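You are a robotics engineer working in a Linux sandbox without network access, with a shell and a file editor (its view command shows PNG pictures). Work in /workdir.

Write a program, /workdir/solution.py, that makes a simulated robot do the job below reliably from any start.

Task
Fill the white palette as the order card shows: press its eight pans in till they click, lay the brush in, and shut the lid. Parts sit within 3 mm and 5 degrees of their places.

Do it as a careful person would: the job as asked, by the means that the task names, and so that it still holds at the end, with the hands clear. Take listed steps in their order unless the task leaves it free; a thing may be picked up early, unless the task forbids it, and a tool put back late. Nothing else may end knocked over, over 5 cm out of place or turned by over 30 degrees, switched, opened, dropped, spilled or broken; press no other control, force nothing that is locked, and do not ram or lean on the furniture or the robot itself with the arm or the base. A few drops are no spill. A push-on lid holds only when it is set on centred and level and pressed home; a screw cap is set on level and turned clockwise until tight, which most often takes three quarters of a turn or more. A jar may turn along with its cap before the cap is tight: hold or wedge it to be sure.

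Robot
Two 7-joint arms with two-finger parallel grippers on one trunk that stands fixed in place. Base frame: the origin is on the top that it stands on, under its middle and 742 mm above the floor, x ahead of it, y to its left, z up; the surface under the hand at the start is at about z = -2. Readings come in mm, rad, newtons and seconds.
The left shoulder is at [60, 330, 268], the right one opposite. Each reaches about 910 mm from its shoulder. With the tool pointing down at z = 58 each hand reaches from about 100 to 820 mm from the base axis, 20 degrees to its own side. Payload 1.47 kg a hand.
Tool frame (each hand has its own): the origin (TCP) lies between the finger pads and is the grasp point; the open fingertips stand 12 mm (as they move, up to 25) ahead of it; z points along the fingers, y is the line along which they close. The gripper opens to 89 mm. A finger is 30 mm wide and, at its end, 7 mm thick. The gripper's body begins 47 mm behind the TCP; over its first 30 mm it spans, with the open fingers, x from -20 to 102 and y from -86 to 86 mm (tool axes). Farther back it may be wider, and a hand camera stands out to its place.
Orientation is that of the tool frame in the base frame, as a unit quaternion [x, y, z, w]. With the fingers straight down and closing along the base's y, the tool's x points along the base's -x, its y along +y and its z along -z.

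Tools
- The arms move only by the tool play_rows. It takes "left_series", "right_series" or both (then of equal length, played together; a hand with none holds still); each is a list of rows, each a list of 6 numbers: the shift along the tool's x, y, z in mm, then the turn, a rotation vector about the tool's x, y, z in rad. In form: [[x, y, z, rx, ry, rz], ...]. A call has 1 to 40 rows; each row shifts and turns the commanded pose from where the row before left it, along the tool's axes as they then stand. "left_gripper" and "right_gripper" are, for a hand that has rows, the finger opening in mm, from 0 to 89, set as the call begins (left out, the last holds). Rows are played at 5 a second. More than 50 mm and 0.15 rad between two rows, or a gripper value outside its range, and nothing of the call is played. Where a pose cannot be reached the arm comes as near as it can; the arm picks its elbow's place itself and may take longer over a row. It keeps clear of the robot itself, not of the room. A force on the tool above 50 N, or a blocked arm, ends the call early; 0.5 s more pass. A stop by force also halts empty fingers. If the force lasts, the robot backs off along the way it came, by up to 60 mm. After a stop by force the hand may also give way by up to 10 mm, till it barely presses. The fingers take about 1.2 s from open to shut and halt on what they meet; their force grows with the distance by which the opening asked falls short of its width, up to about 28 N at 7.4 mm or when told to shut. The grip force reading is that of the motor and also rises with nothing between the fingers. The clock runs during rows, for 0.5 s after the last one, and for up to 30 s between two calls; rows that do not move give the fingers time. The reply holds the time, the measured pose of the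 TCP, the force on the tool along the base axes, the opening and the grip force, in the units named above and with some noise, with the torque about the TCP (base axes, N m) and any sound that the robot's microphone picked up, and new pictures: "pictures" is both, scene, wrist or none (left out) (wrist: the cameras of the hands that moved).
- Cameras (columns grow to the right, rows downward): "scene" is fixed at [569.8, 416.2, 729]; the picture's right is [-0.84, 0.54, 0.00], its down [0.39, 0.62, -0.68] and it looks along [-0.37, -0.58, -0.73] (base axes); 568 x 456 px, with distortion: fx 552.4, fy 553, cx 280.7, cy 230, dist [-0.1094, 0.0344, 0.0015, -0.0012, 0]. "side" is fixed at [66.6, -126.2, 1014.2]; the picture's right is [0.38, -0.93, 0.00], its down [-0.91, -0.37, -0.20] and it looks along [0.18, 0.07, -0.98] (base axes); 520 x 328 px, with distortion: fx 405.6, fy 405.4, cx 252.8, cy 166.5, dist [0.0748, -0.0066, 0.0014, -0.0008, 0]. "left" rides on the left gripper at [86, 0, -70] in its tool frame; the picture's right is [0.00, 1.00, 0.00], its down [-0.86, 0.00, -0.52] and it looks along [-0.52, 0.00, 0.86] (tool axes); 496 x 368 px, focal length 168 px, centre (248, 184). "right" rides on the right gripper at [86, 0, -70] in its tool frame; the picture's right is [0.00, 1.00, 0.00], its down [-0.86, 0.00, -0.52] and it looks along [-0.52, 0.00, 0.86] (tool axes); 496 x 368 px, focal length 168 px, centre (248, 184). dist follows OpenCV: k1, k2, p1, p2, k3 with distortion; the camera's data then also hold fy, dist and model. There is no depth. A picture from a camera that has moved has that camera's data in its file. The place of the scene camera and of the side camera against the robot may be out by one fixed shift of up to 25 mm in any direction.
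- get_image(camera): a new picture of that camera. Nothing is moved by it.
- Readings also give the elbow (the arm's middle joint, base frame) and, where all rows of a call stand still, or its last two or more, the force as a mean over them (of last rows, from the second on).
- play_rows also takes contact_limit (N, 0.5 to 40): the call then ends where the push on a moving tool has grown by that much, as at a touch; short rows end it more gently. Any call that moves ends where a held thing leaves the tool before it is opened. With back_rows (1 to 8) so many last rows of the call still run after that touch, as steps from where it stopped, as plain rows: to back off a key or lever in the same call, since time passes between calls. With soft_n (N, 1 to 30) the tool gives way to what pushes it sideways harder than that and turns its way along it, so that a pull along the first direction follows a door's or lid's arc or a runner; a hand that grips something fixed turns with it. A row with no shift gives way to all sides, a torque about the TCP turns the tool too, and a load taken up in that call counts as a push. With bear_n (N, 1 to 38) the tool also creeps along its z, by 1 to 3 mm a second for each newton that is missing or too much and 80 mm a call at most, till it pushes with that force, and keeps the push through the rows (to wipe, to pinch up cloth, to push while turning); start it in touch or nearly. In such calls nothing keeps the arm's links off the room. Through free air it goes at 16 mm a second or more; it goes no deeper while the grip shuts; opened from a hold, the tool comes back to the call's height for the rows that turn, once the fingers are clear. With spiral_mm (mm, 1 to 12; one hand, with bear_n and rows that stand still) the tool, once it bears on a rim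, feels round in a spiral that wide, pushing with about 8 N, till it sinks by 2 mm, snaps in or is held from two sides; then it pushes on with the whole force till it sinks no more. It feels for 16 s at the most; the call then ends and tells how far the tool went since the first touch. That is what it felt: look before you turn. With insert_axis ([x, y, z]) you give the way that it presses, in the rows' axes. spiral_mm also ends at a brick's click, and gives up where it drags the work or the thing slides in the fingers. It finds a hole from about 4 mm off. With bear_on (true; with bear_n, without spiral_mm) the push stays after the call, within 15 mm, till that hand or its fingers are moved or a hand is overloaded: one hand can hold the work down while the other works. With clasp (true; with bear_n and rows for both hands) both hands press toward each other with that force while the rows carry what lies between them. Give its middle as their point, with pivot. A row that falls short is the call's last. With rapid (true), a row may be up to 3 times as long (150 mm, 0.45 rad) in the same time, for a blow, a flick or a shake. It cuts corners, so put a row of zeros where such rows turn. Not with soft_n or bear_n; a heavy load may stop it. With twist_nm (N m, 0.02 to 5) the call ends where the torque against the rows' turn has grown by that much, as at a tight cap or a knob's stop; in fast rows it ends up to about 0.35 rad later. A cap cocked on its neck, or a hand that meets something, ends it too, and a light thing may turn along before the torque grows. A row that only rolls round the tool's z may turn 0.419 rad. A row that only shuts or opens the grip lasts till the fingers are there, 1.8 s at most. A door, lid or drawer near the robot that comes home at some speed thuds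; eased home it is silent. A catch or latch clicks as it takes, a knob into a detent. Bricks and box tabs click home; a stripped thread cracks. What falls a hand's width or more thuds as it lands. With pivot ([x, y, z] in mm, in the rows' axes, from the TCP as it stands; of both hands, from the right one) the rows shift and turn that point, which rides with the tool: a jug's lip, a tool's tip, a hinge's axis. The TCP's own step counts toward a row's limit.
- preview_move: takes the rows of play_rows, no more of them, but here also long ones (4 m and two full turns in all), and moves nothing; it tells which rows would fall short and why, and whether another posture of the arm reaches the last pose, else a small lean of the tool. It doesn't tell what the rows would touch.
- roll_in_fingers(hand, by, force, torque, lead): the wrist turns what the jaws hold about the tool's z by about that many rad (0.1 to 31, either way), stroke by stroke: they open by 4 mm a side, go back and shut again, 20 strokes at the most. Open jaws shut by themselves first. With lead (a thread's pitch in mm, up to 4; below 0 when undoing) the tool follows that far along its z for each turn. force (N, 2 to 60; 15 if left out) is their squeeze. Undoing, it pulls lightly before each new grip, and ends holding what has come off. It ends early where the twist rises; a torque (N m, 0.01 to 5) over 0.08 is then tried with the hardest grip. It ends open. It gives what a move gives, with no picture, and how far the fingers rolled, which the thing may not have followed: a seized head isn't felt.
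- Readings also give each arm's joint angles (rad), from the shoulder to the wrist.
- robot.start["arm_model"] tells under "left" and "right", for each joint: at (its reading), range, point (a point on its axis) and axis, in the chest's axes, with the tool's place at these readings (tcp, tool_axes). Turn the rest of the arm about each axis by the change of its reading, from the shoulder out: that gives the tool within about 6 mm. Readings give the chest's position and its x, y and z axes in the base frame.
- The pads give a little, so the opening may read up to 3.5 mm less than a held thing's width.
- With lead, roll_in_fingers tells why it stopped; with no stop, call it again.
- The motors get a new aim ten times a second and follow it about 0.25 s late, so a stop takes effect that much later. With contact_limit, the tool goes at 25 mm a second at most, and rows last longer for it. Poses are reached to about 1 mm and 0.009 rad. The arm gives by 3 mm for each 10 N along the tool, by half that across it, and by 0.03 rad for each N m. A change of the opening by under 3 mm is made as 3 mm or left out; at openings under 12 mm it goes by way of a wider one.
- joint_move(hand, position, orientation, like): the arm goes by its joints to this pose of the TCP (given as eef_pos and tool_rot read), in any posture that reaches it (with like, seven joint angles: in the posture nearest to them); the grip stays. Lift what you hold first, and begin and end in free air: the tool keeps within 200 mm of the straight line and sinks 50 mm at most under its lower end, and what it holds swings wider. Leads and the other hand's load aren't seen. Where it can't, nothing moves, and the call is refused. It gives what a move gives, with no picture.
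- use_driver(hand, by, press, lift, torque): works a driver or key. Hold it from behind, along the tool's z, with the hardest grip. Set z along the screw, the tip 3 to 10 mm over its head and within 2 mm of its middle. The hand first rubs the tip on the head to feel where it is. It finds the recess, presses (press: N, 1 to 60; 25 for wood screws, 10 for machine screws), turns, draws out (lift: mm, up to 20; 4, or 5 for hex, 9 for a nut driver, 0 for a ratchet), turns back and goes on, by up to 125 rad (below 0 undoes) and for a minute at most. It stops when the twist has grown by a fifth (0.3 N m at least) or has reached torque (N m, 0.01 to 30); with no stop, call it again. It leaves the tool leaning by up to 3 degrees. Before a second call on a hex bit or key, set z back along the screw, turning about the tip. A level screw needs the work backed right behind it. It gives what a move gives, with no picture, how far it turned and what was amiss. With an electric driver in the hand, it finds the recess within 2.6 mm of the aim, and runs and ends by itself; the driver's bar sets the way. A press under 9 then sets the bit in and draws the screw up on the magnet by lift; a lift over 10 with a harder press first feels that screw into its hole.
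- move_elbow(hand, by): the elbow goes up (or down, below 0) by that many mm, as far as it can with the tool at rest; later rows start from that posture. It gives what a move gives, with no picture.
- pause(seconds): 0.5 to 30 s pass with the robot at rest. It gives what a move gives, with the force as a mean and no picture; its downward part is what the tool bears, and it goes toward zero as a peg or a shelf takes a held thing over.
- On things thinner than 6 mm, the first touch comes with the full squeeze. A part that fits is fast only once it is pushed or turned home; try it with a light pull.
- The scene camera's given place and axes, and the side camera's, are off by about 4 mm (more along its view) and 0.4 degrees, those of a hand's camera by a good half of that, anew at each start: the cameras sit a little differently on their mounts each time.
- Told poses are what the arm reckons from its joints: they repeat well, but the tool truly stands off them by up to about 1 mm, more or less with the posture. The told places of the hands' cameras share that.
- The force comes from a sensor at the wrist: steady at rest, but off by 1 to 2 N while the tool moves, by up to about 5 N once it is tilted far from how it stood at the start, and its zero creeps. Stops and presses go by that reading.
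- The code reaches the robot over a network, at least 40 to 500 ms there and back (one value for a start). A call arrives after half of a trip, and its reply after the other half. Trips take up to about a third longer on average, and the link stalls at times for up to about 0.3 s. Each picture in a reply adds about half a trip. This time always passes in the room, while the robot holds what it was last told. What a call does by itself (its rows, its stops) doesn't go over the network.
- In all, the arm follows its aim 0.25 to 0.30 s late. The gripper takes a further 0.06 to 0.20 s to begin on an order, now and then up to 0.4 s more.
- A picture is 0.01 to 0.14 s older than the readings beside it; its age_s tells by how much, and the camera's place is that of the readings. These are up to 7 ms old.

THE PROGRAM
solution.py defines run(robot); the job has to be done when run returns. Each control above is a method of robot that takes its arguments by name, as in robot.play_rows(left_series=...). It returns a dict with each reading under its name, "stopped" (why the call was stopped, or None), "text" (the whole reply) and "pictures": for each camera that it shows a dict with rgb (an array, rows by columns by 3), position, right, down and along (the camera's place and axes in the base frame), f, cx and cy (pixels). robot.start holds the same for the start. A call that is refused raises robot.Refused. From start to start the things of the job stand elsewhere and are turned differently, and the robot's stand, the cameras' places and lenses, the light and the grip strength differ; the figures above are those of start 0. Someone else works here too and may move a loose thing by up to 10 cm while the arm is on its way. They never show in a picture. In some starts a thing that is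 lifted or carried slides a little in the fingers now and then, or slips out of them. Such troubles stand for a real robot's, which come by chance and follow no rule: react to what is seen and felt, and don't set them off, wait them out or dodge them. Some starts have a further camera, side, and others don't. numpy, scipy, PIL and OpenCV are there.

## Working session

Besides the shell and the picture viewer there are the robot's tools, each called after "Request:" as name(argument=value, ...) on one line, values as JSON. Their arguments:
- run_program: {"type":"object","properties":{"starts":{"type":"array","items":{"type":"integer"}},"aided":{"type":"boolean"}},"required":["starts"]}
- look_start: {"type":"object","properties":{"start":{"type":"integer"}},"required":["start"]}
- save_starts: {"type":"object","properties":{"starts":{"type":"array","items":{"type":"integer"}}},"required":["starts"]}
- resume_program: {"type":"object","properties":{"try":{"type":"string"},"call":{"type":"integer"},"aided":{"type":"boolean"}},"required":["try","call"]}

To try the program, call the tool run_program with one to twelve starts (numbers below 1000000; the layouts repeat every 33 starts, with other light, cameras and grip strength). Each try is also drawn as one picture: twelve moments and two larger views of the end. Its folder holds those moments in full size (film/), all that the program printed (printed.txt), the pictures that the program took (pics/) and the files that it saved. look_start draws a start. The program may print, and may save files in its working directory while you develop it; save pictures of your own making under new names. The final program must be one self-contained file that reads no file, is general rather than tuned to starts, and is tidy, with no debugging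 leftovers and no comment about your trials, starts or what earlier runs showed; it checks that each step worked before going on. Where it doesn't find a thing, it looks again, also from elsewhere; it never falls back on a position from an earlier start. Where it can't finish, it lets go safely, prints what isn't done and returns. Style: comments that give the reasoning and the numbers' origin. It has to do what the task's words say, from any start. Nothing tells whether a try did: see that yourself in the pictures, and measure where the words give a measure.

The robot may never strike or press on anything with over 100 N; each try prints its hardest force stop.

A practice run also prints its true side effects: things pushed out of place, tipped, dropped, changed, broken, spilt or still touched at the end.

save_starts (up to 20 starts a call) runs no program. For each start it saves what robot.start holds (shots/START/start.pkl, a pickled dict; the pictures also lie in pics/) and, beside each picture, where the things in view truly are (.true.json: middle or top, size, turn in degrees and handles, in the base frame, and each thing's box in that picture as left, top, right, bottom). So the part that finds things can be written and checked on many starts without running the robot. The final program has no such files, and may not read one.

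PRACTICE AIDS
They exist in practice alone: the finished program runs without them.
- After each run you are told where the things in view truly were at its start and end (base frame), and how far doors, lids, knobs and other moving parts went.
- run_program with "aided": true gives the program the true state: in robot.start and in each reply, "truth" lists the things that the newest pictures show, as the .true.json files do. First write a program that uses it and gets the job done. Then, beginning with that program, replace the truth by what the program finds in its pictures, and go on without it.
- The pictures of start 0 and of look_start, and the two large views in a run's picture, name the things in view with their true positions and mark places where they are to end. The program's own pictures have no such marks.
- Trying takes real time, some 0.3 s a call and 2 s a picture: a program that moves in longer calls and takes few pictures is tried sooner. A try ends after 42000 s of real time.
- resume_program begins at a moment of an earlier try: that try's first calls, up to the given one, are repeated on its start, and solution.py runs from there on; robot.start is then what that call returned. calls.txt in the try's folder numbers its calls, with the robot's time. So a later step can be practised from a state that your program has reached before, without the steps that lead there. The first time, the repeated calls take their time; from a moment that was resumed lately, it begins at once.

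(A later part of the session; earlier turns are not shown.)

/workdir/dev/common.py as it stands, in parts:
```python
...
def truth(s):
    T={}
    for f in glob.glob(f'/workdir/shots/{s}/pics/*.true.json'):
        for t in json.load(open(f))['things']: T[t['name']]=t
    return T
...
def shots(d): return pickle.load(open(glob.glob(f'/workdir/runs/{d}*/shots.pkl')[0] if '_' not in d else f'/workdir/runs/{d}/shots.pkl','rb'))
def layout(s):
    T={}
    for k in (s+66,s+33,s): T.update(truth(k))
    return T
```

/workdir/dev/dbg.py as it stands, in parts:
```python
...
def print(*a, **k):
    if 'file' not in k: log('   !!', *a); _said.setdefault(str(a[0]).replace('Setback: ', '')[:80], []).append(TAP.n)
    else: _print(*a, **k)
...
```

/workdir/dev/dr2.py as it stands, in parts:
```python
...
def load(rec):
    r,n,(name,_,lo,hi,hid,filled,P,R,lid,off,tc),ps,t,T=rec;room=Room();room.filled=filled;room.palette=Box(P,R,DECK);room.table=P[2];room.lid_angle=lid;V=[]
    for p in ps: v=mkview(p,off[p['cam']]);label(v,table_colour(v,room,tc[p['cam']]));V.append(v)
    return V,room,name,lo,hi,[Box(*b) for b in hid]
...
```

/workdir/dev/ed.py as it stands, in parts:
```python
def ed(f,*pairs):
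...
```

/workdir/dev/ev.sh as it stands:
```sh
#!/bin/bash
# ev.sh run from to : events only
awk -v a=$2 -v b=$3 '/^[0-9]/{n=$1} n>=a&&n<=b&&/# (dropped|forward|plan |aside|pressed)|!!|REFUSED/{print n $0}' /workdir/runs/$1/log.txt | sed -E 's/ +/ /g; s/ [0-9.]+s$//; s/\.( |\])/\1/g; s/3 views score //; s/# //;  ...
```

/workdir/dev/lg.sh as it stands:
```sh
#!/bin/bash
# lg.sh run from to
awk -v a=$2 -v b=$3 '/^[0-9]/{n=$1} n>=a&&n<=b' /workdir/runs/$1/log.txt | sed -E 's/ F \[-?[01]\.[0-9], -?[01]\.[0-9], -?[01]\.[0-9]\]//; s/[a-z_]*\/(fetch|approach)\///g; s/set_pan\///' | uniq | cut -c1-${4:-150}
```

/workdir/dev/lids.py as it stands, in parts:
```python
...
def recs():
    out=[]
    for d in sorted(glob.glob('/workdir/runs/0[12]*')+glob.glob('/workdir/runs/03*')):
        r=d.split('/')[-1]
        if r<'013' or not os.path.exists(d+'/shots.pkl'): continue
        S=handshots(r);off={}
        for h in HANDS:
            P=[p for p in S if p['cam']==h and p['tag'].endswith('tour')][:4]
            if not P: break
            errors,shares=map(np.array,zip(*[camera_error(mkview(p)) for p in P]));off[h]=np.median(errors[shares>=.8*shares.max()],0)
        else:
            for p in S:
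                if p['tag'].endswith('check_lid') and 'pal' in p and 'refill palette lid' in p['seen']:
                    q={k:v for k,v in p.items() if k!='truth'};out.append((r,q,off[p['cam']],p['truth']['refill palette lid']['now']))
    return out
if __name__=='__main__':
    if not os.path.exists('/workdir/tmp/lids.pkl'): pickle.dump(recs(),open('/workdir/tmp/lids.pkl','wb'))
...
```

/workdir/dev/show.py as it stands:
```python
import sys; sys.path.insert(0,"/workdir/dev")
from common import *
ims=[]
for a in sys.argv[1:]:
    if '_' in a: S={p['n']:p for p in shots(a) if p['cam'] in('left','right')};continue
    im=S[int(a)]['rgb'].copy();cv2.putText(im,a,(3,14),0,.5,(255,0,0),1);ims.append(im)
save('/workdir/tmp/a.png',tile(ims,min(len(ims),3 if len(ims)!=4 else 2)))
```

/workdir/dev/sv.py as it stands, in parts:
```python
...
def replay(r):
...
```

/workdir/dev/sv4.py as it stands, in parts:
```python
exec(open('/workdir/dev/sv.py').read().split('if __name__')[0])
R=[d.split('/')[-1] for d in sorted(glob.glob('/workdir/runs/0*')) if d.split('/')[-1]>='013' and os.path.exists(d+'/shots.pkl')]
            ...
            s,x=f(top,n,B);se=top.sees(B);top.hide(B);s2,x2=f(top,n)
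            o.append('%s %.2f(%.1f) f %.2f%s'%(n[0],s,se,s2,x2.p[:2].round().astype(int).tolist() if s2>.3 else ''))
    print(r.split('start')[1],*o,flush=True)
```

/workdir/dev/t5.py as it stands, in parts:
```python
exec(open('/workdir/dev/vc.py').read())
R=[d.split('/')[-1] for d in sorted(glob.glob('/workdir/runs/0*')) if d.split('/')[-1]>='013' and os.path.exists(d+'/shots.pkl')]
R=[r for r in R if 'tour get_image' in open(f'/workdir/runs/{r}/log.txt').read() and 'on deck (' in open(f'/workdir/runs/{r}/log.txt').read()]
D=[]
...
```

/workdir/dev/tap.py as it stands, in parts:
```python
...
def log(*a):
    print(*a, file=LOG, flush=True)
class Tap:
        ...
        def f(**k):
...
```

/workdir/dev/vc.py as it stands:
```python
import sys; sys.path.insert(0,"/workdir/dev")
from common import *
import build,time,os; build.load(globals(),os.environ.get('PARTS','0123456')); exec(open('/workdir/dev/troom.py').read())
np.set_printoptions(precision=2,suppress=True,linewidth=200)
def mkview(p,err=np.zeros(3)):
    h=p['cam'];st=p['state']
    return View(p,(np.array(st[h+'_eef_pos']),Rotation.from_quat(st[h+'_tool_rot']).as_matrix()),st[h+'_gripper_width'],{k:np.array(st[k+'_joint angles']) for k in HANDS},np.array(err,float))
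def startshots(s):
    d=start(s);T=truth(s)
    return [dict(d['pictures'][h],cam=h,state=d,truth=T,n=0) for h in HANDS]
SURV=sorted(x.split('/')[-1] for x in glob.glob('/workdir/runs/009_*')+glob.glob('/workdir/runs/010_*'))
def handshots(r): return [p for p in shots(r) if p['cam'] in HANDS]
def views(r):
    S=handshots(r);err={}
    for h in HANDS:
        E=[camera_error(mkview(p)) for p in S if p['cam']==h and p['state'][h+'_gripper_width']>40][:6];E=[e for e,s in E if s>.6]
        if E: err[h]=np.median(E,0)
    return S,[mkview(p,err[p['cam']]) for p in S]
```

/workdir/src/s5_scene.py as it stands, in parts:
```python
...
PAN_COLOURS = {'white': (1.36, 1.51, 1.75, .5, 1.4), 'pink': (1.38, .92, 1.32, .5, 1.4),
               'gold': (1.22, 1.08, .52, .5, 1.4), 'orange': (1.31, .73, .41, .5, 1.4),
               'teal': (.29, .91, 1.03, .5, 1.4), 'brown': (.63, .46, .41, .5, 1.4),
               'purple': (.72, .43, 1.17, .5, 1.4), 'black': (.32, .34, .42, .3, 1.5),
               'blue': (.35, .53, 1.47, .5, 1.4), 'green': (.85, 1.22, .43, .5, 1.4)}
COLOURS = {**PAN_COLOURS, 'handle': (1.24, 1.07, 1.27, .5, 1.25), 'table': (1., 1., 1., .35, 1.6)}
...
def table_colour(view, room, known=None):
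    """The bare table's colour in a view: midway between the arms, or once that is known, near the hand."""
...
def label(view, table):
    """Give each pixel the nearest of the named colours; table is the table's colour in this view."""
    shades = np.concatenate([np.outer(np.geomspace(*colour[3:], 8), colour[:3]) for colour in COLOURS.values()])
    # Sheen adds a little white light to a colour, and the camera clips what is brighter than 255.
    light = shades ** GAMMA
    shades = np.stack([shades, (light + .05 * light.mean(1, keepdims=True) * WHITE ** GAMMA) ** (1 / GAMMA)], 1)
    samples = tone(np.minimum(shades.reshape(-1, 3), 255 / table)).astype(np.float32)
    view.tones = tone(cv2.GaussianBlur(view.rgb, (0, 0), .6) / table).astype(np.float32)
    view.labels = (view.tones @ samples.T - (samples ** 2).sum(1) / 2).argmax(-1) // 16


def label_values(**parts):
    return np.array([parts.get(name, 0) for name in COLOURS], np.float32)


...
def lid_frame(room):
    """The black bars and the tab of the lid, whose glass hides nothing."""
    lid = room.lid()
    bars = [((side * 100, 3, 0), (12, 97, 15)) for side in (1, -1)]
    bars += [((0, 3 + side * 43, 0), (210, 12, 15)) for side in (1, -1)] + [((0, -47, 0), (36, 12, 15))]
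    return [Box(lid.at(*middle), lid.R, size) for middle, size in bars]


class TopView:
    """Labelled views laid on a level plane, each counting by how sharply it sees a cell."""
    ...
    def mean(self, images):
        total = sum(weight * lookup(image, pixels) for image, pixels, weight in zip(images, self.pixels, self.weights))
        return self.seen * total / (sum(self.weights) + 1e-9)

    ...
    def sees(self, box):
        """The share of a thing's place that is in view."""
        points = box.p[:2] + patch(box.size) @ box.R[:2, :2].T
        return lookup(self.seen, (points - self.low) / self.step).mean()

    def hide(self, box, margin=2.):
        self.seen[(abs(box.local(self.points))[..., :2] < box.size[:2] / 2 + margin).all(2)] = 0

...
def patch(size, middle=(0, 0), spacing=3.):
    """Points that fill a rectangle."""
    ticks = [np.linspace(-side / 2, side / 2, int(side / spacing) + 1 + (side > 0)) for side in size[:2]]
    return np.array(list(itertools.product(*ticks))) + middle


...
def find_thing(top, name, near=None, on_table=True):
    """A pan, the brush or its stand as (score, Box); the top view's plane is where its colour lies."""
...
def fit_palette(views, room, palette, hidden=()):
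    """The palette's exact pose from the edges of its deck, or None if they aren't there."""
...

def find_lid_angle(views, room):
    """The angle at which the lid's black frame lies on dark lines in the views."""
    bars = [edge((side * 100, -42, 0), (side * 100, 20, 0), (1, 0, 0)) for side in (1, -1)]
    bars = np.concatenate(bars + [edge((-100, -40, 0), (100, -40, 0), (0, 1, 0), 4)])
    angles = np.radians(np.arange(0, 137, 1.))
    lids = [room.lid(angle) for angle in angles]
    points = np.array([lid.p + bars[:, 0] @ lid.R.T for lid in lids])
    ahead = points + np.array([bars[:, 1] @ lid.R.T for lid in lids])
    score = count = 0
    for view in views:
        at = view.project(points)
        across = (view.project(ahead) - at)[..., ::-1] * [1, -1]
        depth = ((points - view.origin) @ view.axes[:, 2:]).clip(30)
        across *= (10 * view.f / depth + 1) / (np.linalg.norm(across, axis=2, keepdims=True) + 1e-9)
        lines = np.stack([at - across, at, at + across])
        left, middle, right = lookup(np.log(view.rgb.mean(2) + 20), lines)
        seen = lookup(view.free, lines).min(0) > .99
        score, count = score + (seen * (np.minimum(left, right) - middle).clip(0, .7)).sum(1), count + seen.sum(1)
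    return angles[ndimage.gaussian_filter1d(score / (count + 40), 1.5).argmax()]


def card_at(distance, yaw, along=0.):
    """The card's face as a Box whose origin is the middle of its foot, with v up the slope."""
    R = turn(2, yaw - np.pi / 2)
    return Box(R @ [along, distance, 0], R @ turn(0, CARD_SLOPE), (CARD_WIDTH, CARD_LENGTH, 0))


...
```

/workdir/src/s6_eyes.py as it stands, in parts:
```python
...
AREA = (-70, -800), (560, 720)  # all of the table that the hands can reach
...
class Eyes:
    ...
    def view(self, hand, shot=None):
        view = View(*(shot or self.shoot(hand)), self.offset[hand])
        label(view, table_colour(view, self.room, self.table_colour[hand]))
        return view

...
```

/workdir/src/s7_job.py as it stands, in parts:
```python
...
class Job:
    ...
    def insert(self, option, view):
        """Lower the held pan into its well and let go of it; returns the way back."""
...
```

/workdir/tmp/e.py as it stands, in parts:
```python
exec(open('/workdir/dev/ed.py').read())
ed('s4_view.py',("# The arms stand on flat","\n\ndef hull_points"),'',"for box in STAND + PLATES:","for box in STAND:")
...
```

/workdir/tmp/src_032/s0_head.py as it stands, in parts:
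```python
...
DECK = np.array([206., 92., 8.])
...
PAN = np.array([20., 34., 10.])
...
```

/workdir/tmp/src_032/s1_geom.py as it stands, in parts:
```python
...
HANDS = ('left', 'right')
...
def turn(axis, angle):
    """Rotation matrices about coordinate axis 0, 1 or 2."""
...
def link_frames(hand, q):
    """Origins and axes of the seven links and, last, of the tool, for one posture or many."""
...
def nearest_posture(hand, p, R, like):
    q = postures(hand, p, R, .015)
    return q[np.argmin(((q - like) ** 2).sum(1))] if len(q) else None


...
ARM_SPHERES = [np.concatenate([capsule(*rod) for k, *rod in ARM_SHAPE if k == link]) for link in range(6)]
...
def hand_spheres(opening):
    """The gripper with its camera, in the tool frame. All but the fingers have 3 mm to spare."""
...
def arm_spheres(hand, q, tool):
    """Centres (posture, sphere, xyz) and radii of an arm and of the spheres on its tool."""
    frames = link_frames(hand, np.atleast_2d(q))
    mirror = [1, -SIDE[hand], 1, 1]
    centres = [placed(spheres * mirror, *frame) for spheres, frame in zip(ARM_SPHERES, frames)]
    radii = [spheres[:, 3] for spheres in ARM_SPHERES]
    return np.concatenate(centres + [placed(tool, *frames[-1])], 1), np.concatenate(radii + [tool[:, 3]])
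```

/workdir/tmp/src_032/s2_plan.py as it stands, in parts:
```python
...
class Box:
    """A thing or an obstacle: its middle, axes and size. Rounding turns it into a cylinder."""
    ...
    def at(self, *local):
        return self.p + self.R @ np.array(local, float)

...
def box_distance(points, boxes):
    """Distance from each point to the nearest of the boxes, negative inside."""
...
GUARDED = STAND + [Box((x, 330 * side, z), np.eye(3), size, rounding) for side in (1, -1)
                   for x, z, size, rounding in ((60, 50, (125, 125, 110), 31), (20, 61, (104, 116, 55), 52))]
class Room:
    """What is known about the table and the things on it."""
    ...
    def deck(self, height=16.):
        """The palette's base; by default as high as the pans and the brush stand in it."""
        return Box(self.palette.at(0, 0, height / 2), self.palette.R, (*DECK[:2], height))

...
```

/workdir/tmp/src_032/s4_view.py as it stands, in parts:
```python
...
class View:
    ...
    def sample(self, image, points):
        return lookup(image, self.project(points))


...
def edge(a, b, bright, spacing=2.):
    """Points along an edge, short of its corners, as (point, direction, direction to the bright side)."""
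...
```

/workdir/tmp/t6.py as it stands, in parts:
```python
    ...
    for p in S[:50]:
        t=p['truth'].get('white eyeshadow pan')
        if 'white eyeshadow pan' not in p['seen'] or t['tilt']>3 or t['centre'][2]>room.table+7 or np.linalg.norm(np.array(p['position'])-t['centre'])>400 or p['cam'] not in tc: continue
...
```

```bash
cd /workdir && grep -n "teal\|white" runs/034_start201/log.txt | grep -v "# plan" | cut -c1-170| head -12; dev/lg.sh 034_start201 158 181 150 | grep -v "swing\|descend [lr]"; dev/ev.sh 034_start201 300 535 | grep -v pressed | tail -22; python dev/show.py 034_start201 $(grep "get_image" runs/034_start201/log.txt | awk '$1>160&&$1<240{print $1}' | head -6)
```

```text
26:   # notice brush:2:1 stand:2:2 white:2:267 pink:2:1 gold:2:3 orange:1:2 teal:2:2 brown:2:2 purple:2:1 black:2:2 blue:2:2 green:2:1
189:   # notice teal:1:9
197:   # notice teal:1:0
200:   # notice teal:2:0
222:   # notice teal:2:3
232:   # held teal shift -2.30 [308. -56.  49.] err [-7.2  0.4 -6.9] 4deg tilt 31
238:   # held teal shift -2.70 [312. -53.  12.] err [-9.3 -0.1 -9.6] 4deg tilt 31
267:   # feel teal False tries 14 at tool xyz [ 1.3  -0.61 -2.99] target [310.68 -58.95  37.21]
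268:   !! Setback: the teal pan doesn't go into its well
284:   # notice teal:2:3
288:   !! Setback: the hand is stopped on its way to the teal one
298:   !! Setback: the hand is stopped on its way to the teal one
159 285.4 fill/approach/set_opening l [192.1, 428.1, 67.4] w 34.0
160 fill/lies_as_planned/inspect get_image l
162 289.3 fill/pick/descend/touch l [187.7, 420.8, 34.4] w 34.0
163 291.5 fill/pick/descend/touch l [187.9, 421.1, 26.7] w 34.0 TOUCH
164 292.4 fill/pick l [187.7, 421.2, 28.4] w 34.0
165 294.5 fill/pick/set_opening l [187.9, 421.3, 28.4] w 20.0
166 296.1 fill/pick l [191.7, 428.9, 67.9] w 20.0
   # aside c0.08 l q3 t-0.25 s0 ASIDE open30 [212. 134.  28.] 0.3s
170 304.2 fill/lay_aside/descend/touch l [212.5, 133.9, 38.4] w 20.0 TOUCH
171 305.6 /lay_aside/release/set_opening l [212.6, 133.8, 38.4] w 30.0
172 307.0 fill/lay_aside l [220.2, 130.4, 67.3] w 30.0
   # plan teal c0.00 l q0 t0.00 s4 final open48 lid 128 0.2s
174 311.4 fill/approach/set_opening l [208.8, 132.0, 66.3] w 48.1
175 fill/lies_as_planned/inspect get_image l
   # notice teal:2:3
177 315.6 fill/pick/descend/touch l [211.3, 129.4, 32.2] w 48.1
178 318.2 fill/pick/descend/touch l [210.8, 129.4, 22.2] w 48.1 TOUCH
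179 319.2 fill/pick l [210.8, 129.6, 26.3] w 48.1
180 320.8 fill/pick/set_opening l [210.9, 129.7, 27.2] w 35.9
181 322.3 fill/pick l [210.8, 129.9, 66.8] w 35.9
320 plan white c1.46 r q0 t0.00 s4 final
320 plan gold c0.59 r q2 t-0.25 s0 final
320 plan gold c0.59 r q2 t-0.25 s0 final
350 plan white c1.49 r q0 t0.00 s4 final
350 plan orange c0.00 r q0 t0.00 s4 final
350 plan orange c0.00 r q0 t0.00 s4 final
384 plan white c1.55 r q0 t0.00 s4 final
384 plan white c1.55 r q0 t0.00 s4 final
412 plan white c0.00 r q0 t0.00 s-4 final
441 plan teal c2.90 l q0 t0.00 s0 ASIDE
441 plan teal c2.90 l q0 t0.00 s0 ASIDE
453 aside c2.51 l q0 t0.00 s0 ASIDE [225 -90 24]
459 plan teal c2.51 l q2 t-0.25 s0 final
489 plan brush c0.23 l q0 t0.00 s0 final
535 !! The palette is filled and shut.
```

View /workdir/tmp/a.png

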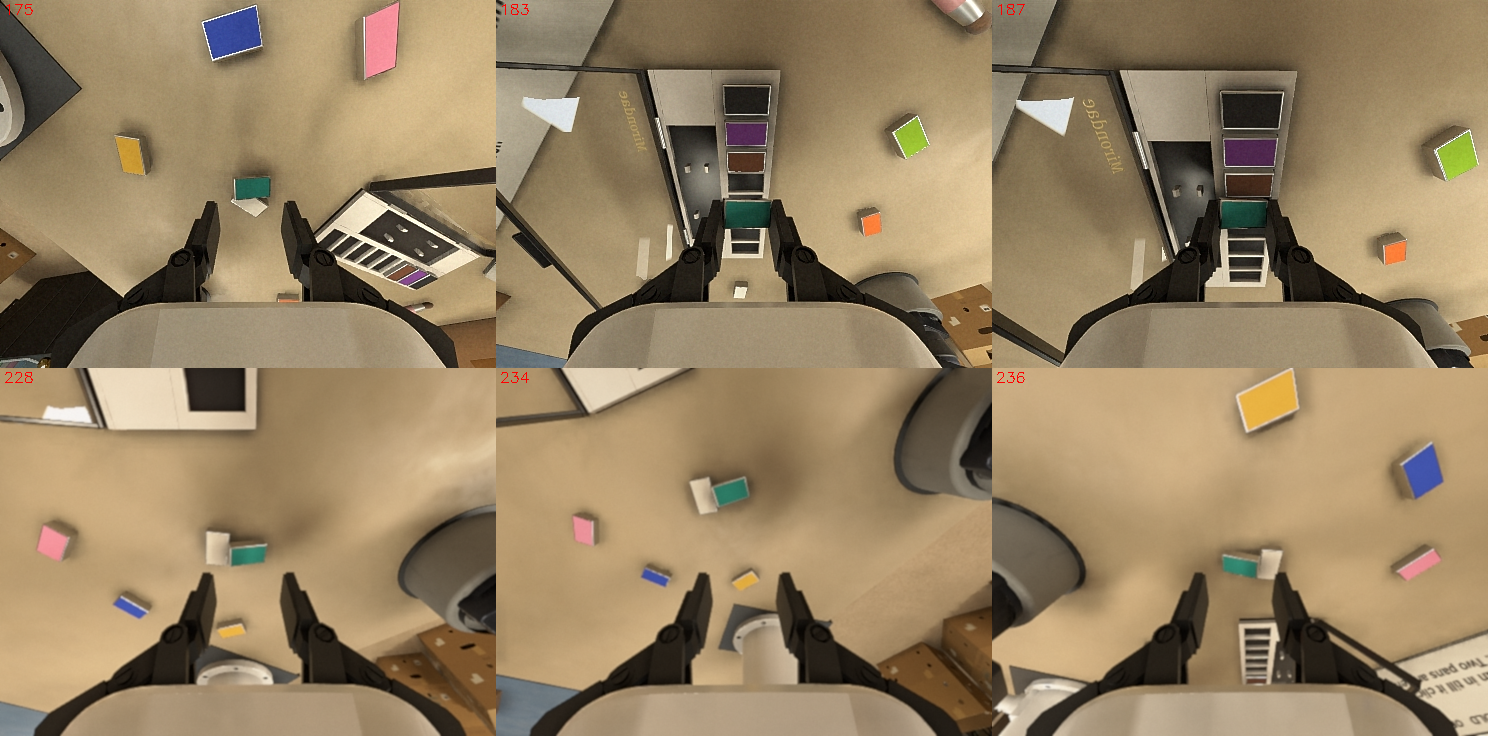

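```bash
cd /workdir && python dev/sv.py 034_start201 white; cp tmp/a.png tmp/b.png; python dev/show.py 034_start201 $(grep "tour get_image" runs/034_start201/log.txt | awk '{print $1}' | sed -n '1p;2p;5p;6p') 034_start187 316 318; python - <<'E'
import cv2,numpy as np
a=cv2.imread('/workdir/tmp/a.png');b=cv2.imread('/workdir/tmp/b.png');h=b.shape[0]//2
b=np.concatenate([b[:h,150:894],b[h:,150:894]],1);cv2.imwrite('/workdir/tmp/a.png',np.concatenate([a,b]))
E
```

```text
0.61186105 [456.54  41.95   6.61] 0.99995303
0.3024798 [201.41 117.87   6.61] 1.0
```

View /workdir/tmp/a.png

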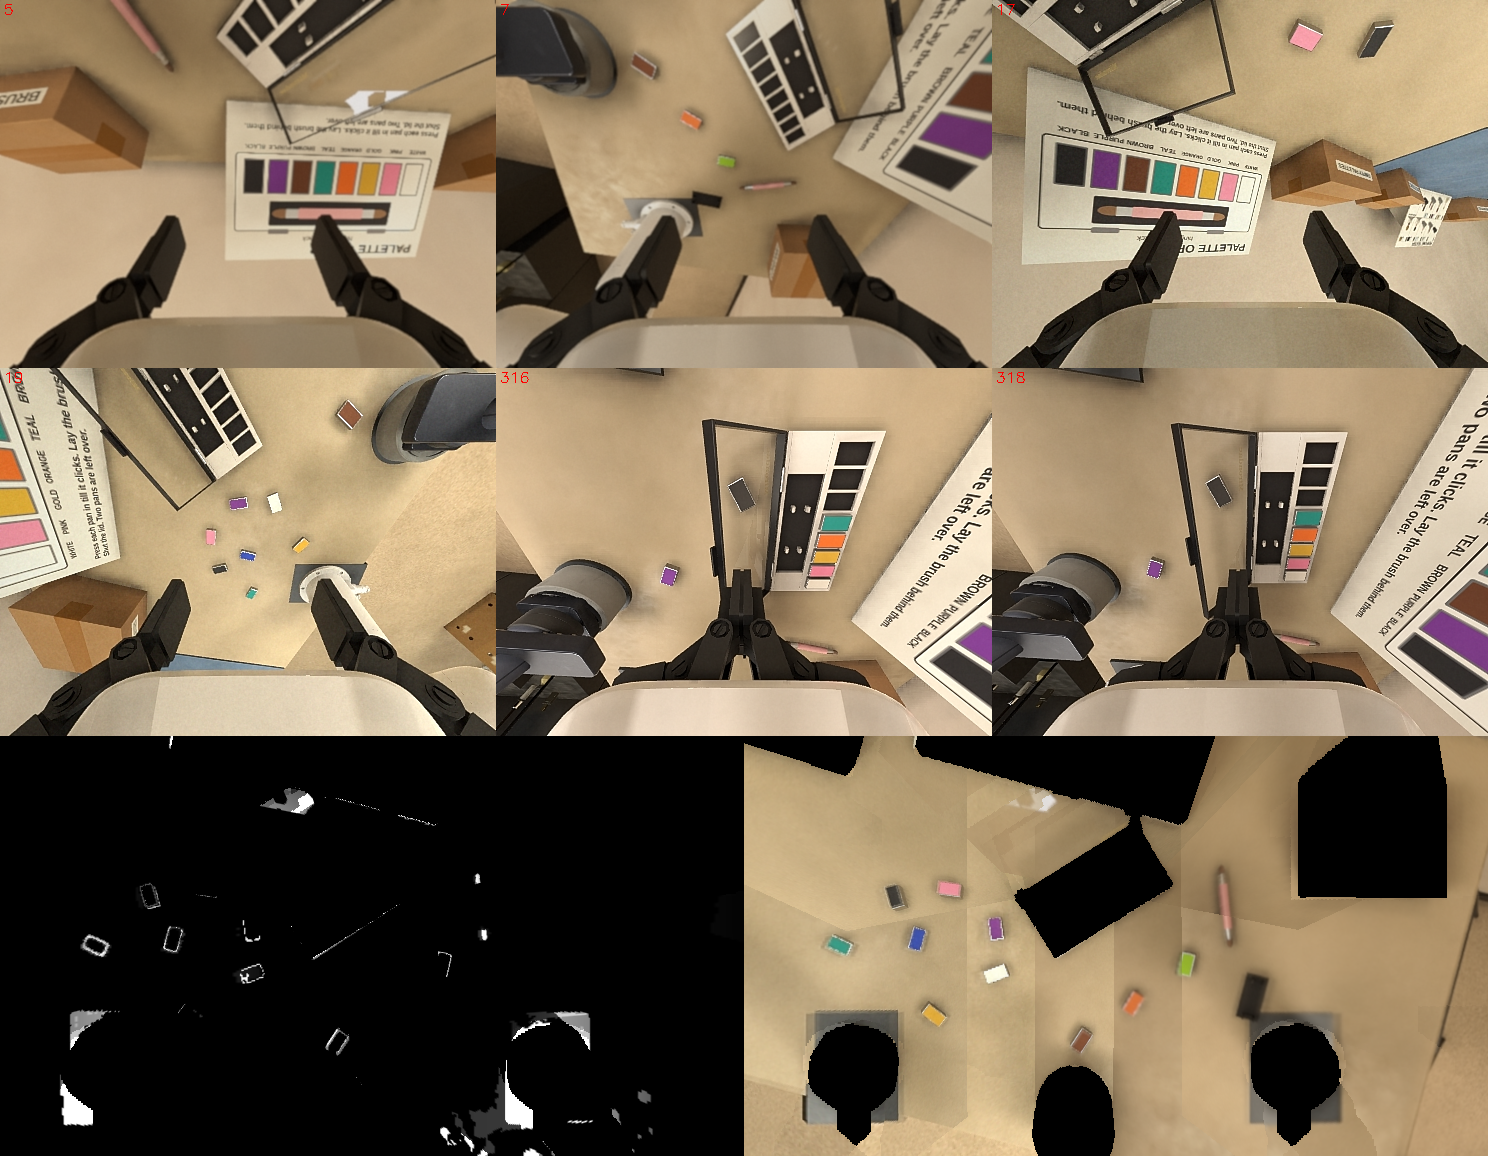

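```bash
cd /workdir && cat > dev/sv5.py <<'E'
exec(open('/workdir/dev/sv.py').read().split('if __name__')[0])
R=[d.split('/')[-1] for d in sorted(glob.glob('/workdir/runs/0*')) if d.split('/')[-1]>='013' and os.path.exists(d+'/shots.pkl')]
R=list({r.split('_')[1]:r for r in R if 'tour get_image' in open(f'/workdir/runs/{r}/log.txt').read()}.values())
for r in R[int(sys.argv[1])::2]:
    e,V,S,face=replay(r);room=e.room;T={**layout(int(r.split('start')[1])%33),**S[-1]['truth']};o=[]
    top=TopView(V,room.table+9,*AREA,1.5,[room.deck(12),*lid_frame(room),*room.fixed])
    s,b=find_thing(top,'brush');top.hide(b)
    t=T['white eyeshadow pan'];B=Box(t['centre'],turn(2,np.radians(t['yaw'])),t['size'])
    ij=((B.p[:2]-top.low)/1.5).round().astype(int)[::-1];k=np.argmax([w[tuple(ij)] for w in top.weights]);v=V[k]
    P=B.at(0,0,4)+patch(PAN-10)@B.R[:,:2].T
    rgb=np.median(v.sample(v.rgb,P),0);tc=table_colour(v,room,e.table_colour[HANDS[k>=4]])
    s,x=find_thing(top,'white',B);se=top.sees(B);top.hide(B);s2,x2=find_thing(top,'white')
    if s<.62 or s2>.3: print(r.split('start')[1],'%.2f(%.1f) f %.2f%s'%(s,se,s2,x2.p[:2].round().astype(int).tolist() if s2>.3 else ''),rgb.round(),tc.round(),rgb/tc,np.array([v.sample(label_values(**{n:1})[v.labels],P).mean() for n in('white','handle','table')]),flush=True)
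E
(python dev/sv5.py 0 > tmp/o0 & python dev/sv5.py 1 > tmp/o1; wait); cat tmp/o0 tmp/o1 | sort -n; cat dev/lids.py
```

```text
exec(open('/workdir/dev/vc.py').read())
def recs():
    out=[]
    for d in sorted(glob.glob('/workdir/runs/0[12]*')+glob.glob('/workdir/runs/03*')):
        r=d.split('/')[-1]
        if r<'013' or not os.path.exists(d+'/shots.pkl'): continue
        S=handshots(r);off={}
        for h in HANDS:
            P=[p for p in S if p['cam']==h and p['tag'].endswith('tour')][:4]
            if not P: break
            errors,shares=map(np.array,zip(*[camera_error(mkview(p)) for p in P]));off[h]=np.median(errors[shares>=.8*shares.max()],0)
        else:
            for p in S:
                if p['tag'].endswith('check_lid') and 'pal' in p and 'refill palette lid' in p['seen']:
                    q={k:v for k,v in p.items() if k!='truth'};out.append((r,q,off[p['cam']],p['truth']['refill palette lid']['now']))
    return out
if __name__=='__main__':
    if not os.path.exists('/workdir/tmp/lids.pkl'): pickle.dump(recs(),open('/workdir/tmp/lids.pkl','wb'))
    ims=[];o=[]
    for r,p,off,true in pickle.load(open('/workdir/tmp/lids.pkl','rb')):
        room=Room();room.palette=Box(*p['pal'][:2],DECK);room.table=room.palette.p[2];room.lid_angle=p['pal'][3];v=mkview(p,off)
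        a=np.degrees(find_lid_angle([v],room));o.append('%.0f:%+.0f'%(true,a-true))
        if abs(a-true)>6: print(r,p['n'],true,a);ims.append((v.rgb*(.4+.6*v.free[...,None])).astype(np.uint8))
    print(*o)
    if ims: save('/workdir/tmp/a.png',tile(ims[:6],3))Traceback (most recent call last):
  File "/workdir/dev/sv5.py", line 11, in <module>
    rgb=np.median(v.sample(v.rgb,P),0);tc=table_colour(v,room,e.table_colour[HANDS[k>=4]])
                                                                             ~~~~~^^^^^^
TypeError: tuple indices must be integers or slices, not numpy.bool
Traceback (most recent call last):
  File "/workdir/dev/sv5.py", line 11, in <module>
    rgb=np.median(v.sample(v.rgb,P),0);tc=table_colour(v,room,e.table_colour[HANDS[k>=4]])
                                                                             ~~~~~^^^^^^
TypeError: tuple indices must be integers or slices, not numpy.bool
```

```bash
cd /workdir && sed -i 's/HANDS\[k>=4\]/HANDS[int(k>=4)]/' dev/sv5.py; (python dev/sv5.py 0 > tmp/o0 & python dev/sv5.py 1 > tmp/o1; wait); cat tmp/o0 tmp/o1 | sort -n; rm tmp/lids.pkl; python dev/lids.py | cut -c1-1500
```

```text
3 0.86(1.0) f 0.42[460, 48] [253. 246. 227.] [198. 175. 140.] [1.28 1.4  1.62] [0.99 0.01 0.  ]
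8 0.94(1.0) f 0.43[364, -791] [240. 227. 203.] [169. 143. 107.] [1.42 1.58 1.89] [1. 0. 0.]
9 0.75(1.0) f 0.47[398, 206] [233. 230. 222.] [156. 139. 114.] [1.49 1.65 1.95] [1. 0. 0.]
15 0.93(1.0) f 0.40[-60, -318] [233. 231. 223.] [184. 160. 130.] [1.27 1.45 1.71] [0.99 0.   0.01]
20 0.37(0.3) f 0.36[-19, -295] [0. 0. 0.] [177. 144. 107.] [0. 0. 0.] [0. 0. 0.]
25 0.93(1.0) f 0.36[335, -767] [211. 204. 191.] [166. 148. 120.] [1.27 1.38 1.6 ] [1. 0. 0.]
26 0.82(1.0) f 0.35[350, -599] [231. 216. 195.] [166. 137. 101.] [1.39 1.58 1.93] [1. 0. 0.]
32 0.29(1.0) f -0.15 [255. 254. 241.] [199. 175. 142.] [1.28 1.45 1.7 ] [0.41 0.   0.59]
40 0.92(1.0) f 0.30[449, -715] [210. 193. 172.] [145. 122.  92.] [1.45 1.59 1.88] [1. 0. 0.]
53 0.34(0.3) f 0.38[-18, -298] [0. 0. 0.] [138. 121.  93.] [0. 0. 0.] [0. 0. 0.]
61 0.94(1.0) f 0.44[-60, -307] [240. 245. 235.] [189. 166. 127.] [1.27 1.47 1.84] [1. 0. 0.]
165 0.95(1.0) f 0.58[416, -784] [219. 213. 190.] [163. 146. 112.] [1.34 1.46 1.69] [1. 0. 0.]
166 0.60(1.0) f 0.23 [255. 255. 254.] [225. 198. 163.] [1.13 1.29 1.56] [0.92 0.06 0.  ]
169 0.78(1.0) f 0.34[543, -791] [249. 238. 223.] [192. 171. 141.] [1.3  1.39 1.58] [0.93 0.07 0.  ]
175 0.95(1.0) f 0.33[366, -756] [220. 197. 166.] [172. 144. 103.] [1.28 1.37 1.6 ] [1. 0. 0.]
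176 0.85(1.0) f 0.30[372, -689] [242. 223. 195.] [205. 179. 141.] [1.18 1.24 1.39] [0.83 0.17 0.  ]
179 0.94(1.0) f 0.47[554, -750] [255. 250. 230.] [182. 161. 126.] [1.4  1.55 1.83] [1. 0. 0.]
186 0.68(1.0) f 0.47[-18, -300] [255. 255. 249.] [218. 191. 155.] [1.17 1.34 1.6 ] [0.7  0.07 0.23]
187 0.93(1.0) f 0.31[453, -716] [245. 234. 214.] [166. 141. 107.] [1.48 1.66 2.01] [1. 0. 0.]
189 0.90(1.0) f 0.33[-22, -299] [211. 203. 192.] [158. 140. 116.] [1.34 1.45 1.65] [0.62 0.   0.  ]
192 0.92(1.0) f 0.31[398, -795] [234. 231. 216.] [196. 174. 140.] [1.19 1.33 1.54] [1. 0. 0.]
195 0.89(1.0) f 0.32[459, -697] [215. 203. 183.] [164. 143. 110.] [1.31 1.42 1.67] [1. 0. 0.]
201 0.30(1.0) f 0.61[457, 42] [255. 254. 232.] [207. 182. 137.] [1.23 1.4  1.69] [0.14 0.37 0.49]
202 0.89(1.0) f 0.49[553, -786] [226. 209. 193.] [175. 150. 122.] [1.29 1.39 1.58] [1. 0. 0.]
207 0.95(1.0) f 0.49[400, 210] [226. 215. 190.] [164. 135.  96.] [1.38 1.59 1.98] [1. 0. 0.]
024_start20 360 100.5 91.0
027_start2 864 129.5 136.0
031_start176 342 129.5 136.0
032_start189 407 129.3 115.0
033_start20 378 101.0 92.0
034_start187 311 100.7 90.0
034_start187 318 129.9 136.0
135:+1 135:+1 6:+2 127:+1 100:-0 100:-10 130:+1 130:+0 130:-1 7:+1 134:+2 134:+0 100:-0 100:+2 129:+1 129:+1 6:-5 129:-1 100:-1 101:+2 129:+3 129:-1 6:+2 134:+2 134:+2 99:-0 99:-0 46:+0 46:-1 128:-0 128:-1 128:-0 128:+1 45:-1 45:-0 128:-2 128:+0 100:+0 101:+2 129:+2 129:+1 6:-2 128:+1 99:-0 100:+1 130:+0 130:+6 130:+0 6:-0 135:+1 135:+1 7:-3 133:+3 133:+3 6:-0 135:+1 135:+1 6:+2 133:+0 133:+1 7:+1 131:+0 131:-1 100:-0 102:+0 129:+1 129:-1 6:+2 126:-1 100:-1 102:+1 130:+1 130:+1 6:+1 131:+0 131:-2 100:-1 101:+2 130:+3 130:-1 6:+2 132:-0 132:+0 100:-0 100:+0 130:+6 130:+0 130:-0 7:+1 127:+1 99:+1 100:+2 129:-1 129:+5 129:-2 6:+2 128:+0 100:-1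 101:+1 130:+2 130:+1 6:+0 127:-1 100:+0 101:+2 129:+0 129:-1 7:+1 130:+2 130:+1 9:+0 132:+2 132:+2 7:+0 127:+1 99:+2 101:+1 129:+2 129:+0 6:+1 127:-1 100:-1 101:-1 130:+1 132:-2 47:-1 47:-1 129:-1 129:-1 7:+3 135:+1 135:-2 6:-0 128:-1 100:-1 101:+2 129:-14 129:-1 6:+2 135:+1 135:+1 7:-4 130:+1 60:-1 60:+2 130:+1 130:-0 6:-6 127:-1 100:+0 101:+0 130:+1 130:+0 130:+0 6:+1 132:+1 7:-1 127:-1 99:-0 100:+2 130:+1 130:-1 7:+1 129:-1 99:-0 100:-1 130:+1 131:+0 131:-2 61:+0 61:-1 128:-1 129:-1 6:+3 132:+1 132:+1 7:-4 134:+2 134:-1 81:-1 81:+3 131:+5 132:-0 6:+2 127:-2 100:-1 101:+1 129:+1 129:-0 6:+1 127:-0 100:-1 101:-9 129:+1 129:+1 6:-0 127:-0 100:-1 101:-11 130:+2 130:+6 135:+1 135:+1 60:-2 60:+1 129:-2 129:-0 7:-1 133:+1 133:+1 7:+1 135:+1 135:+1 7:-1 135:+1 135:+1 6:+1 128:+0 99:+0 100:+1 130:+1 130:+0 6:+1 126:+1 99:+1 101:+2 130:+1 130:-1 
```

```bash
cd /workdir && cat > dev/t7.py <<'E'
exec(open('/workdir/dev/vc.py').read())
D=[]
for r,p,off,true in pickle.load(open('/workdir/tmp/lids.pkl','rb')):
    room=Room();room.palette=Box(*p['pal'][:2],DECK);room.table=room.palette.p[2];room.lid_angle=p['pal'][3];room.filled=p['pal'][2];v=mkview(p,off)
    room.palette=fit_palette([v],room,room.palette,lid_frame(room)) or room.palette;v.rgb=v.rgb.mean(2,keepdims=True);D.append((v,room,true))
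src=open('/workdir/src/s5_scene.py').read();src=src[src.index('def find_lid_angle'):src.index('def card_at')]
for u,vv,w in ((100,40,10),(101,41,10),(101,42,10),(102,42,10),(102,43,10),(101.5,42,7),(102,44,10),(103,42,10)):
    exec(src.replace('side * 100','side * %g'%u).replace('-40, 0','-%g, 0'%vv).replace('10 * view.f','%g * view.f'%w))
    E=np.array([np.degrees(find_lid_angle([v],room))-t for v,room,t in D]);T=np.array([t for *_,t in D])
    print(u,vv,w,'open',E[T>20].mean().round(2),E[T>20].std().round(2),np.sort(abs(E[T>20]))[-6:].round(),'shut',np.sort(abs(E[T<20]))[-4:].round())
E
python dev/t7.py
```

```text
100 40 10 open 0.29 2.38 [ 6.  6. 13. 13. 13. 13.] shut [4. 4. 5. 6.]
101 41 10 open 0.13 0.96 [2. 2. 2. 2. 3. 3.] shut [3. 3. 5. 6.]
101 42 10 open -0.1 0.99 [2. 2. 2. 2. 3. 3.] shut [2. 3. 3. 4.]
102 42 10 open 0.08 0.93 [2. 2. 2. 2. 3. 3.] shut [2. 3. 4. 4.]
102 43 10 open -0.16 1.0 [2. 2. 2. 2. 3. 3.] shut [2. 2. 3. 3.]
101.5 42 7 open 0.23 0.78 [2. 2. 2. 2. 2. 2.] shut [2. 2. 2. 2.]
102 44 10 open -0.6 1.57 [ 2.  3.  3.  3.  3. 15.] shut [2. 3. 3. 3.]
103 42 10 open 0.41 0.95 [2. 2. 2. 2. 3. 3.] shut [2. 3. 4. 4.]
```

```bash
cd /workdir && dev/lg.sh 034_start207 291 352 330 | grep -B1 "set_opening\|get_image" | grep swing | cut -d' ' -f1,4-; grep -h "# plan brush" runs/*_start9/log.txt runs/*_start42/log.txt runs/*_start75/log.txt runs/*_start108/log.txt runs/*_start141/log.txt 2>/dev/null | sort | uniq -c | head; ls dev; python - <<'E'
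import sys;sys.path.insert(0,'/workdir/dev')
from common import *
for s in (9,42,75):
    print(truth(s).get('double brush'))
E
```

```text
293 r [72.5, -211.3, 56.5] w 0.0 [ 1.78 -0.44  0.35  3.06 -0.22  1.08  2.72]
300 r [161.1, -262.3, 57.2] w 25.8 [ 0.11 -0.44 -0.08  3.05  0.31  1.1   0.33]
306 r [67.7, -209.9, 57.4] w 25.8 [ 2.   -0.45  0.08  3.06 -0.31  1.1  -0.34]
311 r [171.3, -269.0, 56.5] w 25.8 [ 0.36 -0.39 -0.44  3.    0.18  1.07 -2.74]
313 r [167.4, -265.8, 51.2] w 25.8 [ 0.96 -0.31 -1.11  2.92  0.08  1.09 -2.71]
320 r [72.3, -211.6, 56.6] w 25.8 [ 2.18 -0.47 -0.17  3.06 -0.43  1.13 -0.26]
327 r [164.6, -265.3, 56.2] w 25.8 [ 0.34 -0.4  -0.39  3.02  0.19  1.08 -2.74]
336 r [64.7, -207.8, 51.6] w 25.8 [ 1.16 -0.32  1.09  2.93 -0.08  1.09  2.71]
346 r [161.6, -263.9, 55.8] w 25.8 [ 0.3  -0.4  -0.34  3.03  0.22  1.08 -2.76]
      1    # plan brush c0.55 l q0 t0.00 s0 final open26 lid 126 0.1s
      1    # plan brush c0.74 l q0 t-0.25 s0 final open26 lid 126 0.1s
      1    # plan brush c5.23 r q0 t0.65 s22 ASIDE open26 lid 126 0.6s
      1    # plan brush c5.78 r q0 t-0.62 s-22 ASIDE open26 lid 126 0.7s
      1    # plan brush c6.55 r q2 t0.80 s22 ASIDE open26 lid 126 1.3s
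build.py
common.py
dbg.py
dr2.py
dr2.sh
drops.py
ed.py
ev.sh
feas.py
feas.sh
ins.py
legs.py
lg.sh
lids.py
maps.py
mk.sh
moves.py
ov.py
pal.py
refs.py
show.py
slips.py
sv.py
sv2.py
sv3.py
sv4.py
sv5.py
t1.py
t2.py
t3.py
t4.py
t5.py
t6.py
t7.py
t_survey.py
tap.py
troom.py
vc.py
wells.py
wm.py
x_base.py
x_base2.py
x_drop.py
x_guard.py
x_ref2.py
x_survey.py
x_tilt.py
x_tumble.py
x_tumble2.py
xbase.py
xkin.py
{'name': 'double brush', 'centre': [116.0, -238.0, 3.0], 'size': [128.0, 12.0, 12.0], 'yaw': -30.0, 'tilt': 0, 'foot_top_z': [-3.0, 9.0]}
{'name': 'double brush', 'centre': [117.0, -238.0, -3.0], 'size': [128.0, 12.0, 12.0], 'yaw': -30.0, 'tilt': 0, 'foot_top_z': [-9.0, 3.0]}
{'name': 'double brush', 'centre': [116.0, -238.0, -2.0], 'size': [128.0, 12.0, 12.0], 'yaw': -30.0, 'tilt': 0, 'foot_top_z': [-8.0, 4.0]}
```

```bash
cd /workdir && python - <<'E'
exec(open('/workdir/dev/ed.py').read())
ed('s5_scene.py',"edge((side * 100, -42, 0), (side * 100, 20, 0)","edge((side * 101.5, -42, 0), (side * 101.5, 20, 0)","edge((-100, -40, 0), (100, -40, 0)","edge((-100, -42, 0), (100, -42, 0)","(10 * view.f / depth + 1)","(7 * view.f / depth + 1)",
'''lid's black frame lies''','''lid's black frame, a wall 3 mm thick, lies''',
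'''    shades = np.concatenate([np.outer(np.geomspace(*colour[3:], 8), colour[:3]) for colour in COLOURS.values()])
''','''    shades = []
    for name, (*colour, least, most) in COLOURS.items():
        if name not in PAN_COLOURS:  # burnt out, these would look just like white powder
            most = min(most, 230 / (colour[1] * table[1]))
        shades.append(np.outer(np.geomspace(least, most, 8), colour))
    shades = np.concatenate(shades)
''')
E
(python dev/sv5.py 0 > tmp/o0 & python dev/sv5.py 1 > tmp/o1; wait); cat tmp/o0 tmp/o1 | sort -n | cut -c1-38 | paste - - -; cat dev/x_guard.py; cat > dev/t8.py <<'E'
exec(open('/workdir/dev/vc.py').read())
C=[([1.78,-.44,.35,3.06,-.22,1.08,2.72],[76.9,-215.5,50.2]),([.11,-.44,-.08,3.05,.31,1.1,.33],[155,-259.3,56.9]),([.96,-.31,-1.11,2.92,.08,1.09,-2.71],[153.3,-258,37.4]),([2.18,-.47,-.17,3.06,-.43,1.13,-.26],[79.7,-216,53.3]),([.34,-.4,-.39,3.02,.19,1.08,-2.74],[157.9,-261.1,52.5]),([1.16,-.32,1.09,2.93,-.08,1.09,2.71],[83.3,-218.7,32.6])]
for q,p in C:
    q=np.array(q);R=link_frames('right',q)[-1][1];q=nearest_posture('right',np.array(p),R,q);tool=hand_spheres(26);c,r=arm_spheres('right',q,tool);c=c[0]
    ends=np.cumsum([len(s) for s in ARM_SPHERES]);d=box_distance(c,GUARDED)-r;d[:ends[0]]=99;i=d.argmin()
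    D=np.linalg.norm(c[ends[3]+3:,None]-c[:ends[1]],axis=2)-r[ends[3]+3:,None]-r[:ends[1]];a,b=np.unravel_index(D.argmin(),D.shape);a+=ends[3]+3
    f=lambda i:tool[i-ends[-1]] if i>=ends[-1] else ('link',int((i>=ends).sum()))
    print(q,'guard %.1f'%d[i],f(i),c[i]-[60,-330,0],'self %.1f'%D.min(),f(a),f(b))
E
python dev/t8.py
```

```text
3 0.86(1.0) f 0.36[460, 49] [253. 246.	8 0.94(1.0) f 0.41[364, -791] [240. 22	9 0.90(1.0) f 0.47[398, 206] [233. 230
15 0.93(1.0) f 0.40[-60, -318] [233. 2	20 0.37(0.3) f 0.36[-19, -295] [0. 0. 	26 0.82(1.0) f 0.35[351, -598] [231. 2
40 0.92(1.0) f 0.30[449, -715] [210. 1	53 0.38(0.3) f 0.38[-18, -298] [0. 0. 	61 0.94(1.0) f 0.45[-60, -307] [240. 2
165 0.95(1.0) f 0.51[416, -784] [219. 	169 0.87(1.0) f 0.39[546, -787] [249. 	175 0.95(1.0) f 0.33[366, -756] [220. 
179 0.96(1.0) f 0.47[554, -750] [255. 	184 0.92(1.0) f 0.38[396, 314] [255. 2	186 0.93(1.0) f 0.47[-18, -300] [255. 
187 0.93(1.0) f 0.31[453, -716] [245. 	189 0.90(1.0) f 0.33[-22, -299] [211. 	193 0.91(1.0) f 0.52[-57, -307] [250. 
195 0.89(1.0) f 0.32[464, -696] [215. 	198 0.90(1.0) f 0.43[422, -769] [226. 	201 0.91(1.0) f 0.63[456, 42] [255. 25
202 0.89(1.0) f 0.49[553, -786] [226. 	207 0.95(1.0) f 0.49[400, 210] [226. 2	

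def _run(robot):
    job=Job(robot);arms=job.arms;room=job.room;out=[]
    for hand in HANDS:
        if arms.pose(hand)[0][2] < 315: arms.move(hand, np.r_[arms.aim[hand][0][:2], 320], step=45)
    room.fixed = [card_block(card_at(400, 0), 900), Box((300, 0, 50), np.eye(3), (900, 1800, 130))]
    for hand in HANDS:
        s=SIDE[hand];arms.park(OTHER[hand]);arms.set_opening(hand,26)
        for y in (150,90,0,-90,-130,-170,-210,-250):
            R=pointing_down(0.);p=np.array([200,y*s,250.])
            arms.travel(hand,plain_posture(hand,p,R))
            for x in range(-20,181,20):
                P=[(np.array([x,y*s,z]),R) for z in range(250,19,-10)]
                t=robot.preview_move(**{hand+'_series':rows_through(arms.aim[hand],P)})['text']
                out.append((hand,x,y*s,t,dict(room.posture)))
    pickle.dump(out,open('guard.pkl','wb'))
[ 1.76 -0.42  0.37  3.07 -0.22  1.05  2.72] guard 10.2 [  0.    40.   -43.85  20.  ] [-25.94  92.72  85.03] self 27.4 [  0.    40.   -43.85  20.  ] ('link', 0)
[ 0.11 -0.46 -0.06  3.06  0.33  1.1   0.33] guard 13.0 [-8.   19.5  10.15  7.5 ] [74.69 59.62 53.41] self 32.7 [  0.    40.   -43.85  20.  ] ('link', 0)
[ 1.01 -0.27 -1.12  2.97  0.14  1.02 -2.74] guard 12.2 [  8.   -19.5   10.15   7.5 ] [72.46 61.46 36.03] self 34.7 [  0.   -40.   -43.85  20.  ] ('link', 0)
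[ 2.16 -0.5  -0.18  3.09 -0.45  1.12 -0.27] guard 9.8 [  0.   -40.   -43.85  20.  ] [-22.27  92.33  89.24] self 26.4 [  0.   -40.   -43.85  20.  ] ('link', 0)
[ 0.36 -0.41 -0.39  3.04  0.2   1.06 -2.73] guard 14.5 [  8.   -19.5   10.15   7.5 ] [77.35 58.15 49.44] self 34.8 [  0.   -40.   -43.85  20.  ] ('link', 0)
[ 1.09 -0.27  1.12  3.   -0.15  0.98  2.76] guard 9.7 [  0.    40.   -43.85  20.  ] [-24.01  92.21  62.93] self 27.9 [  0.    40.   -43.85  20.  ] ('link', 0)
```

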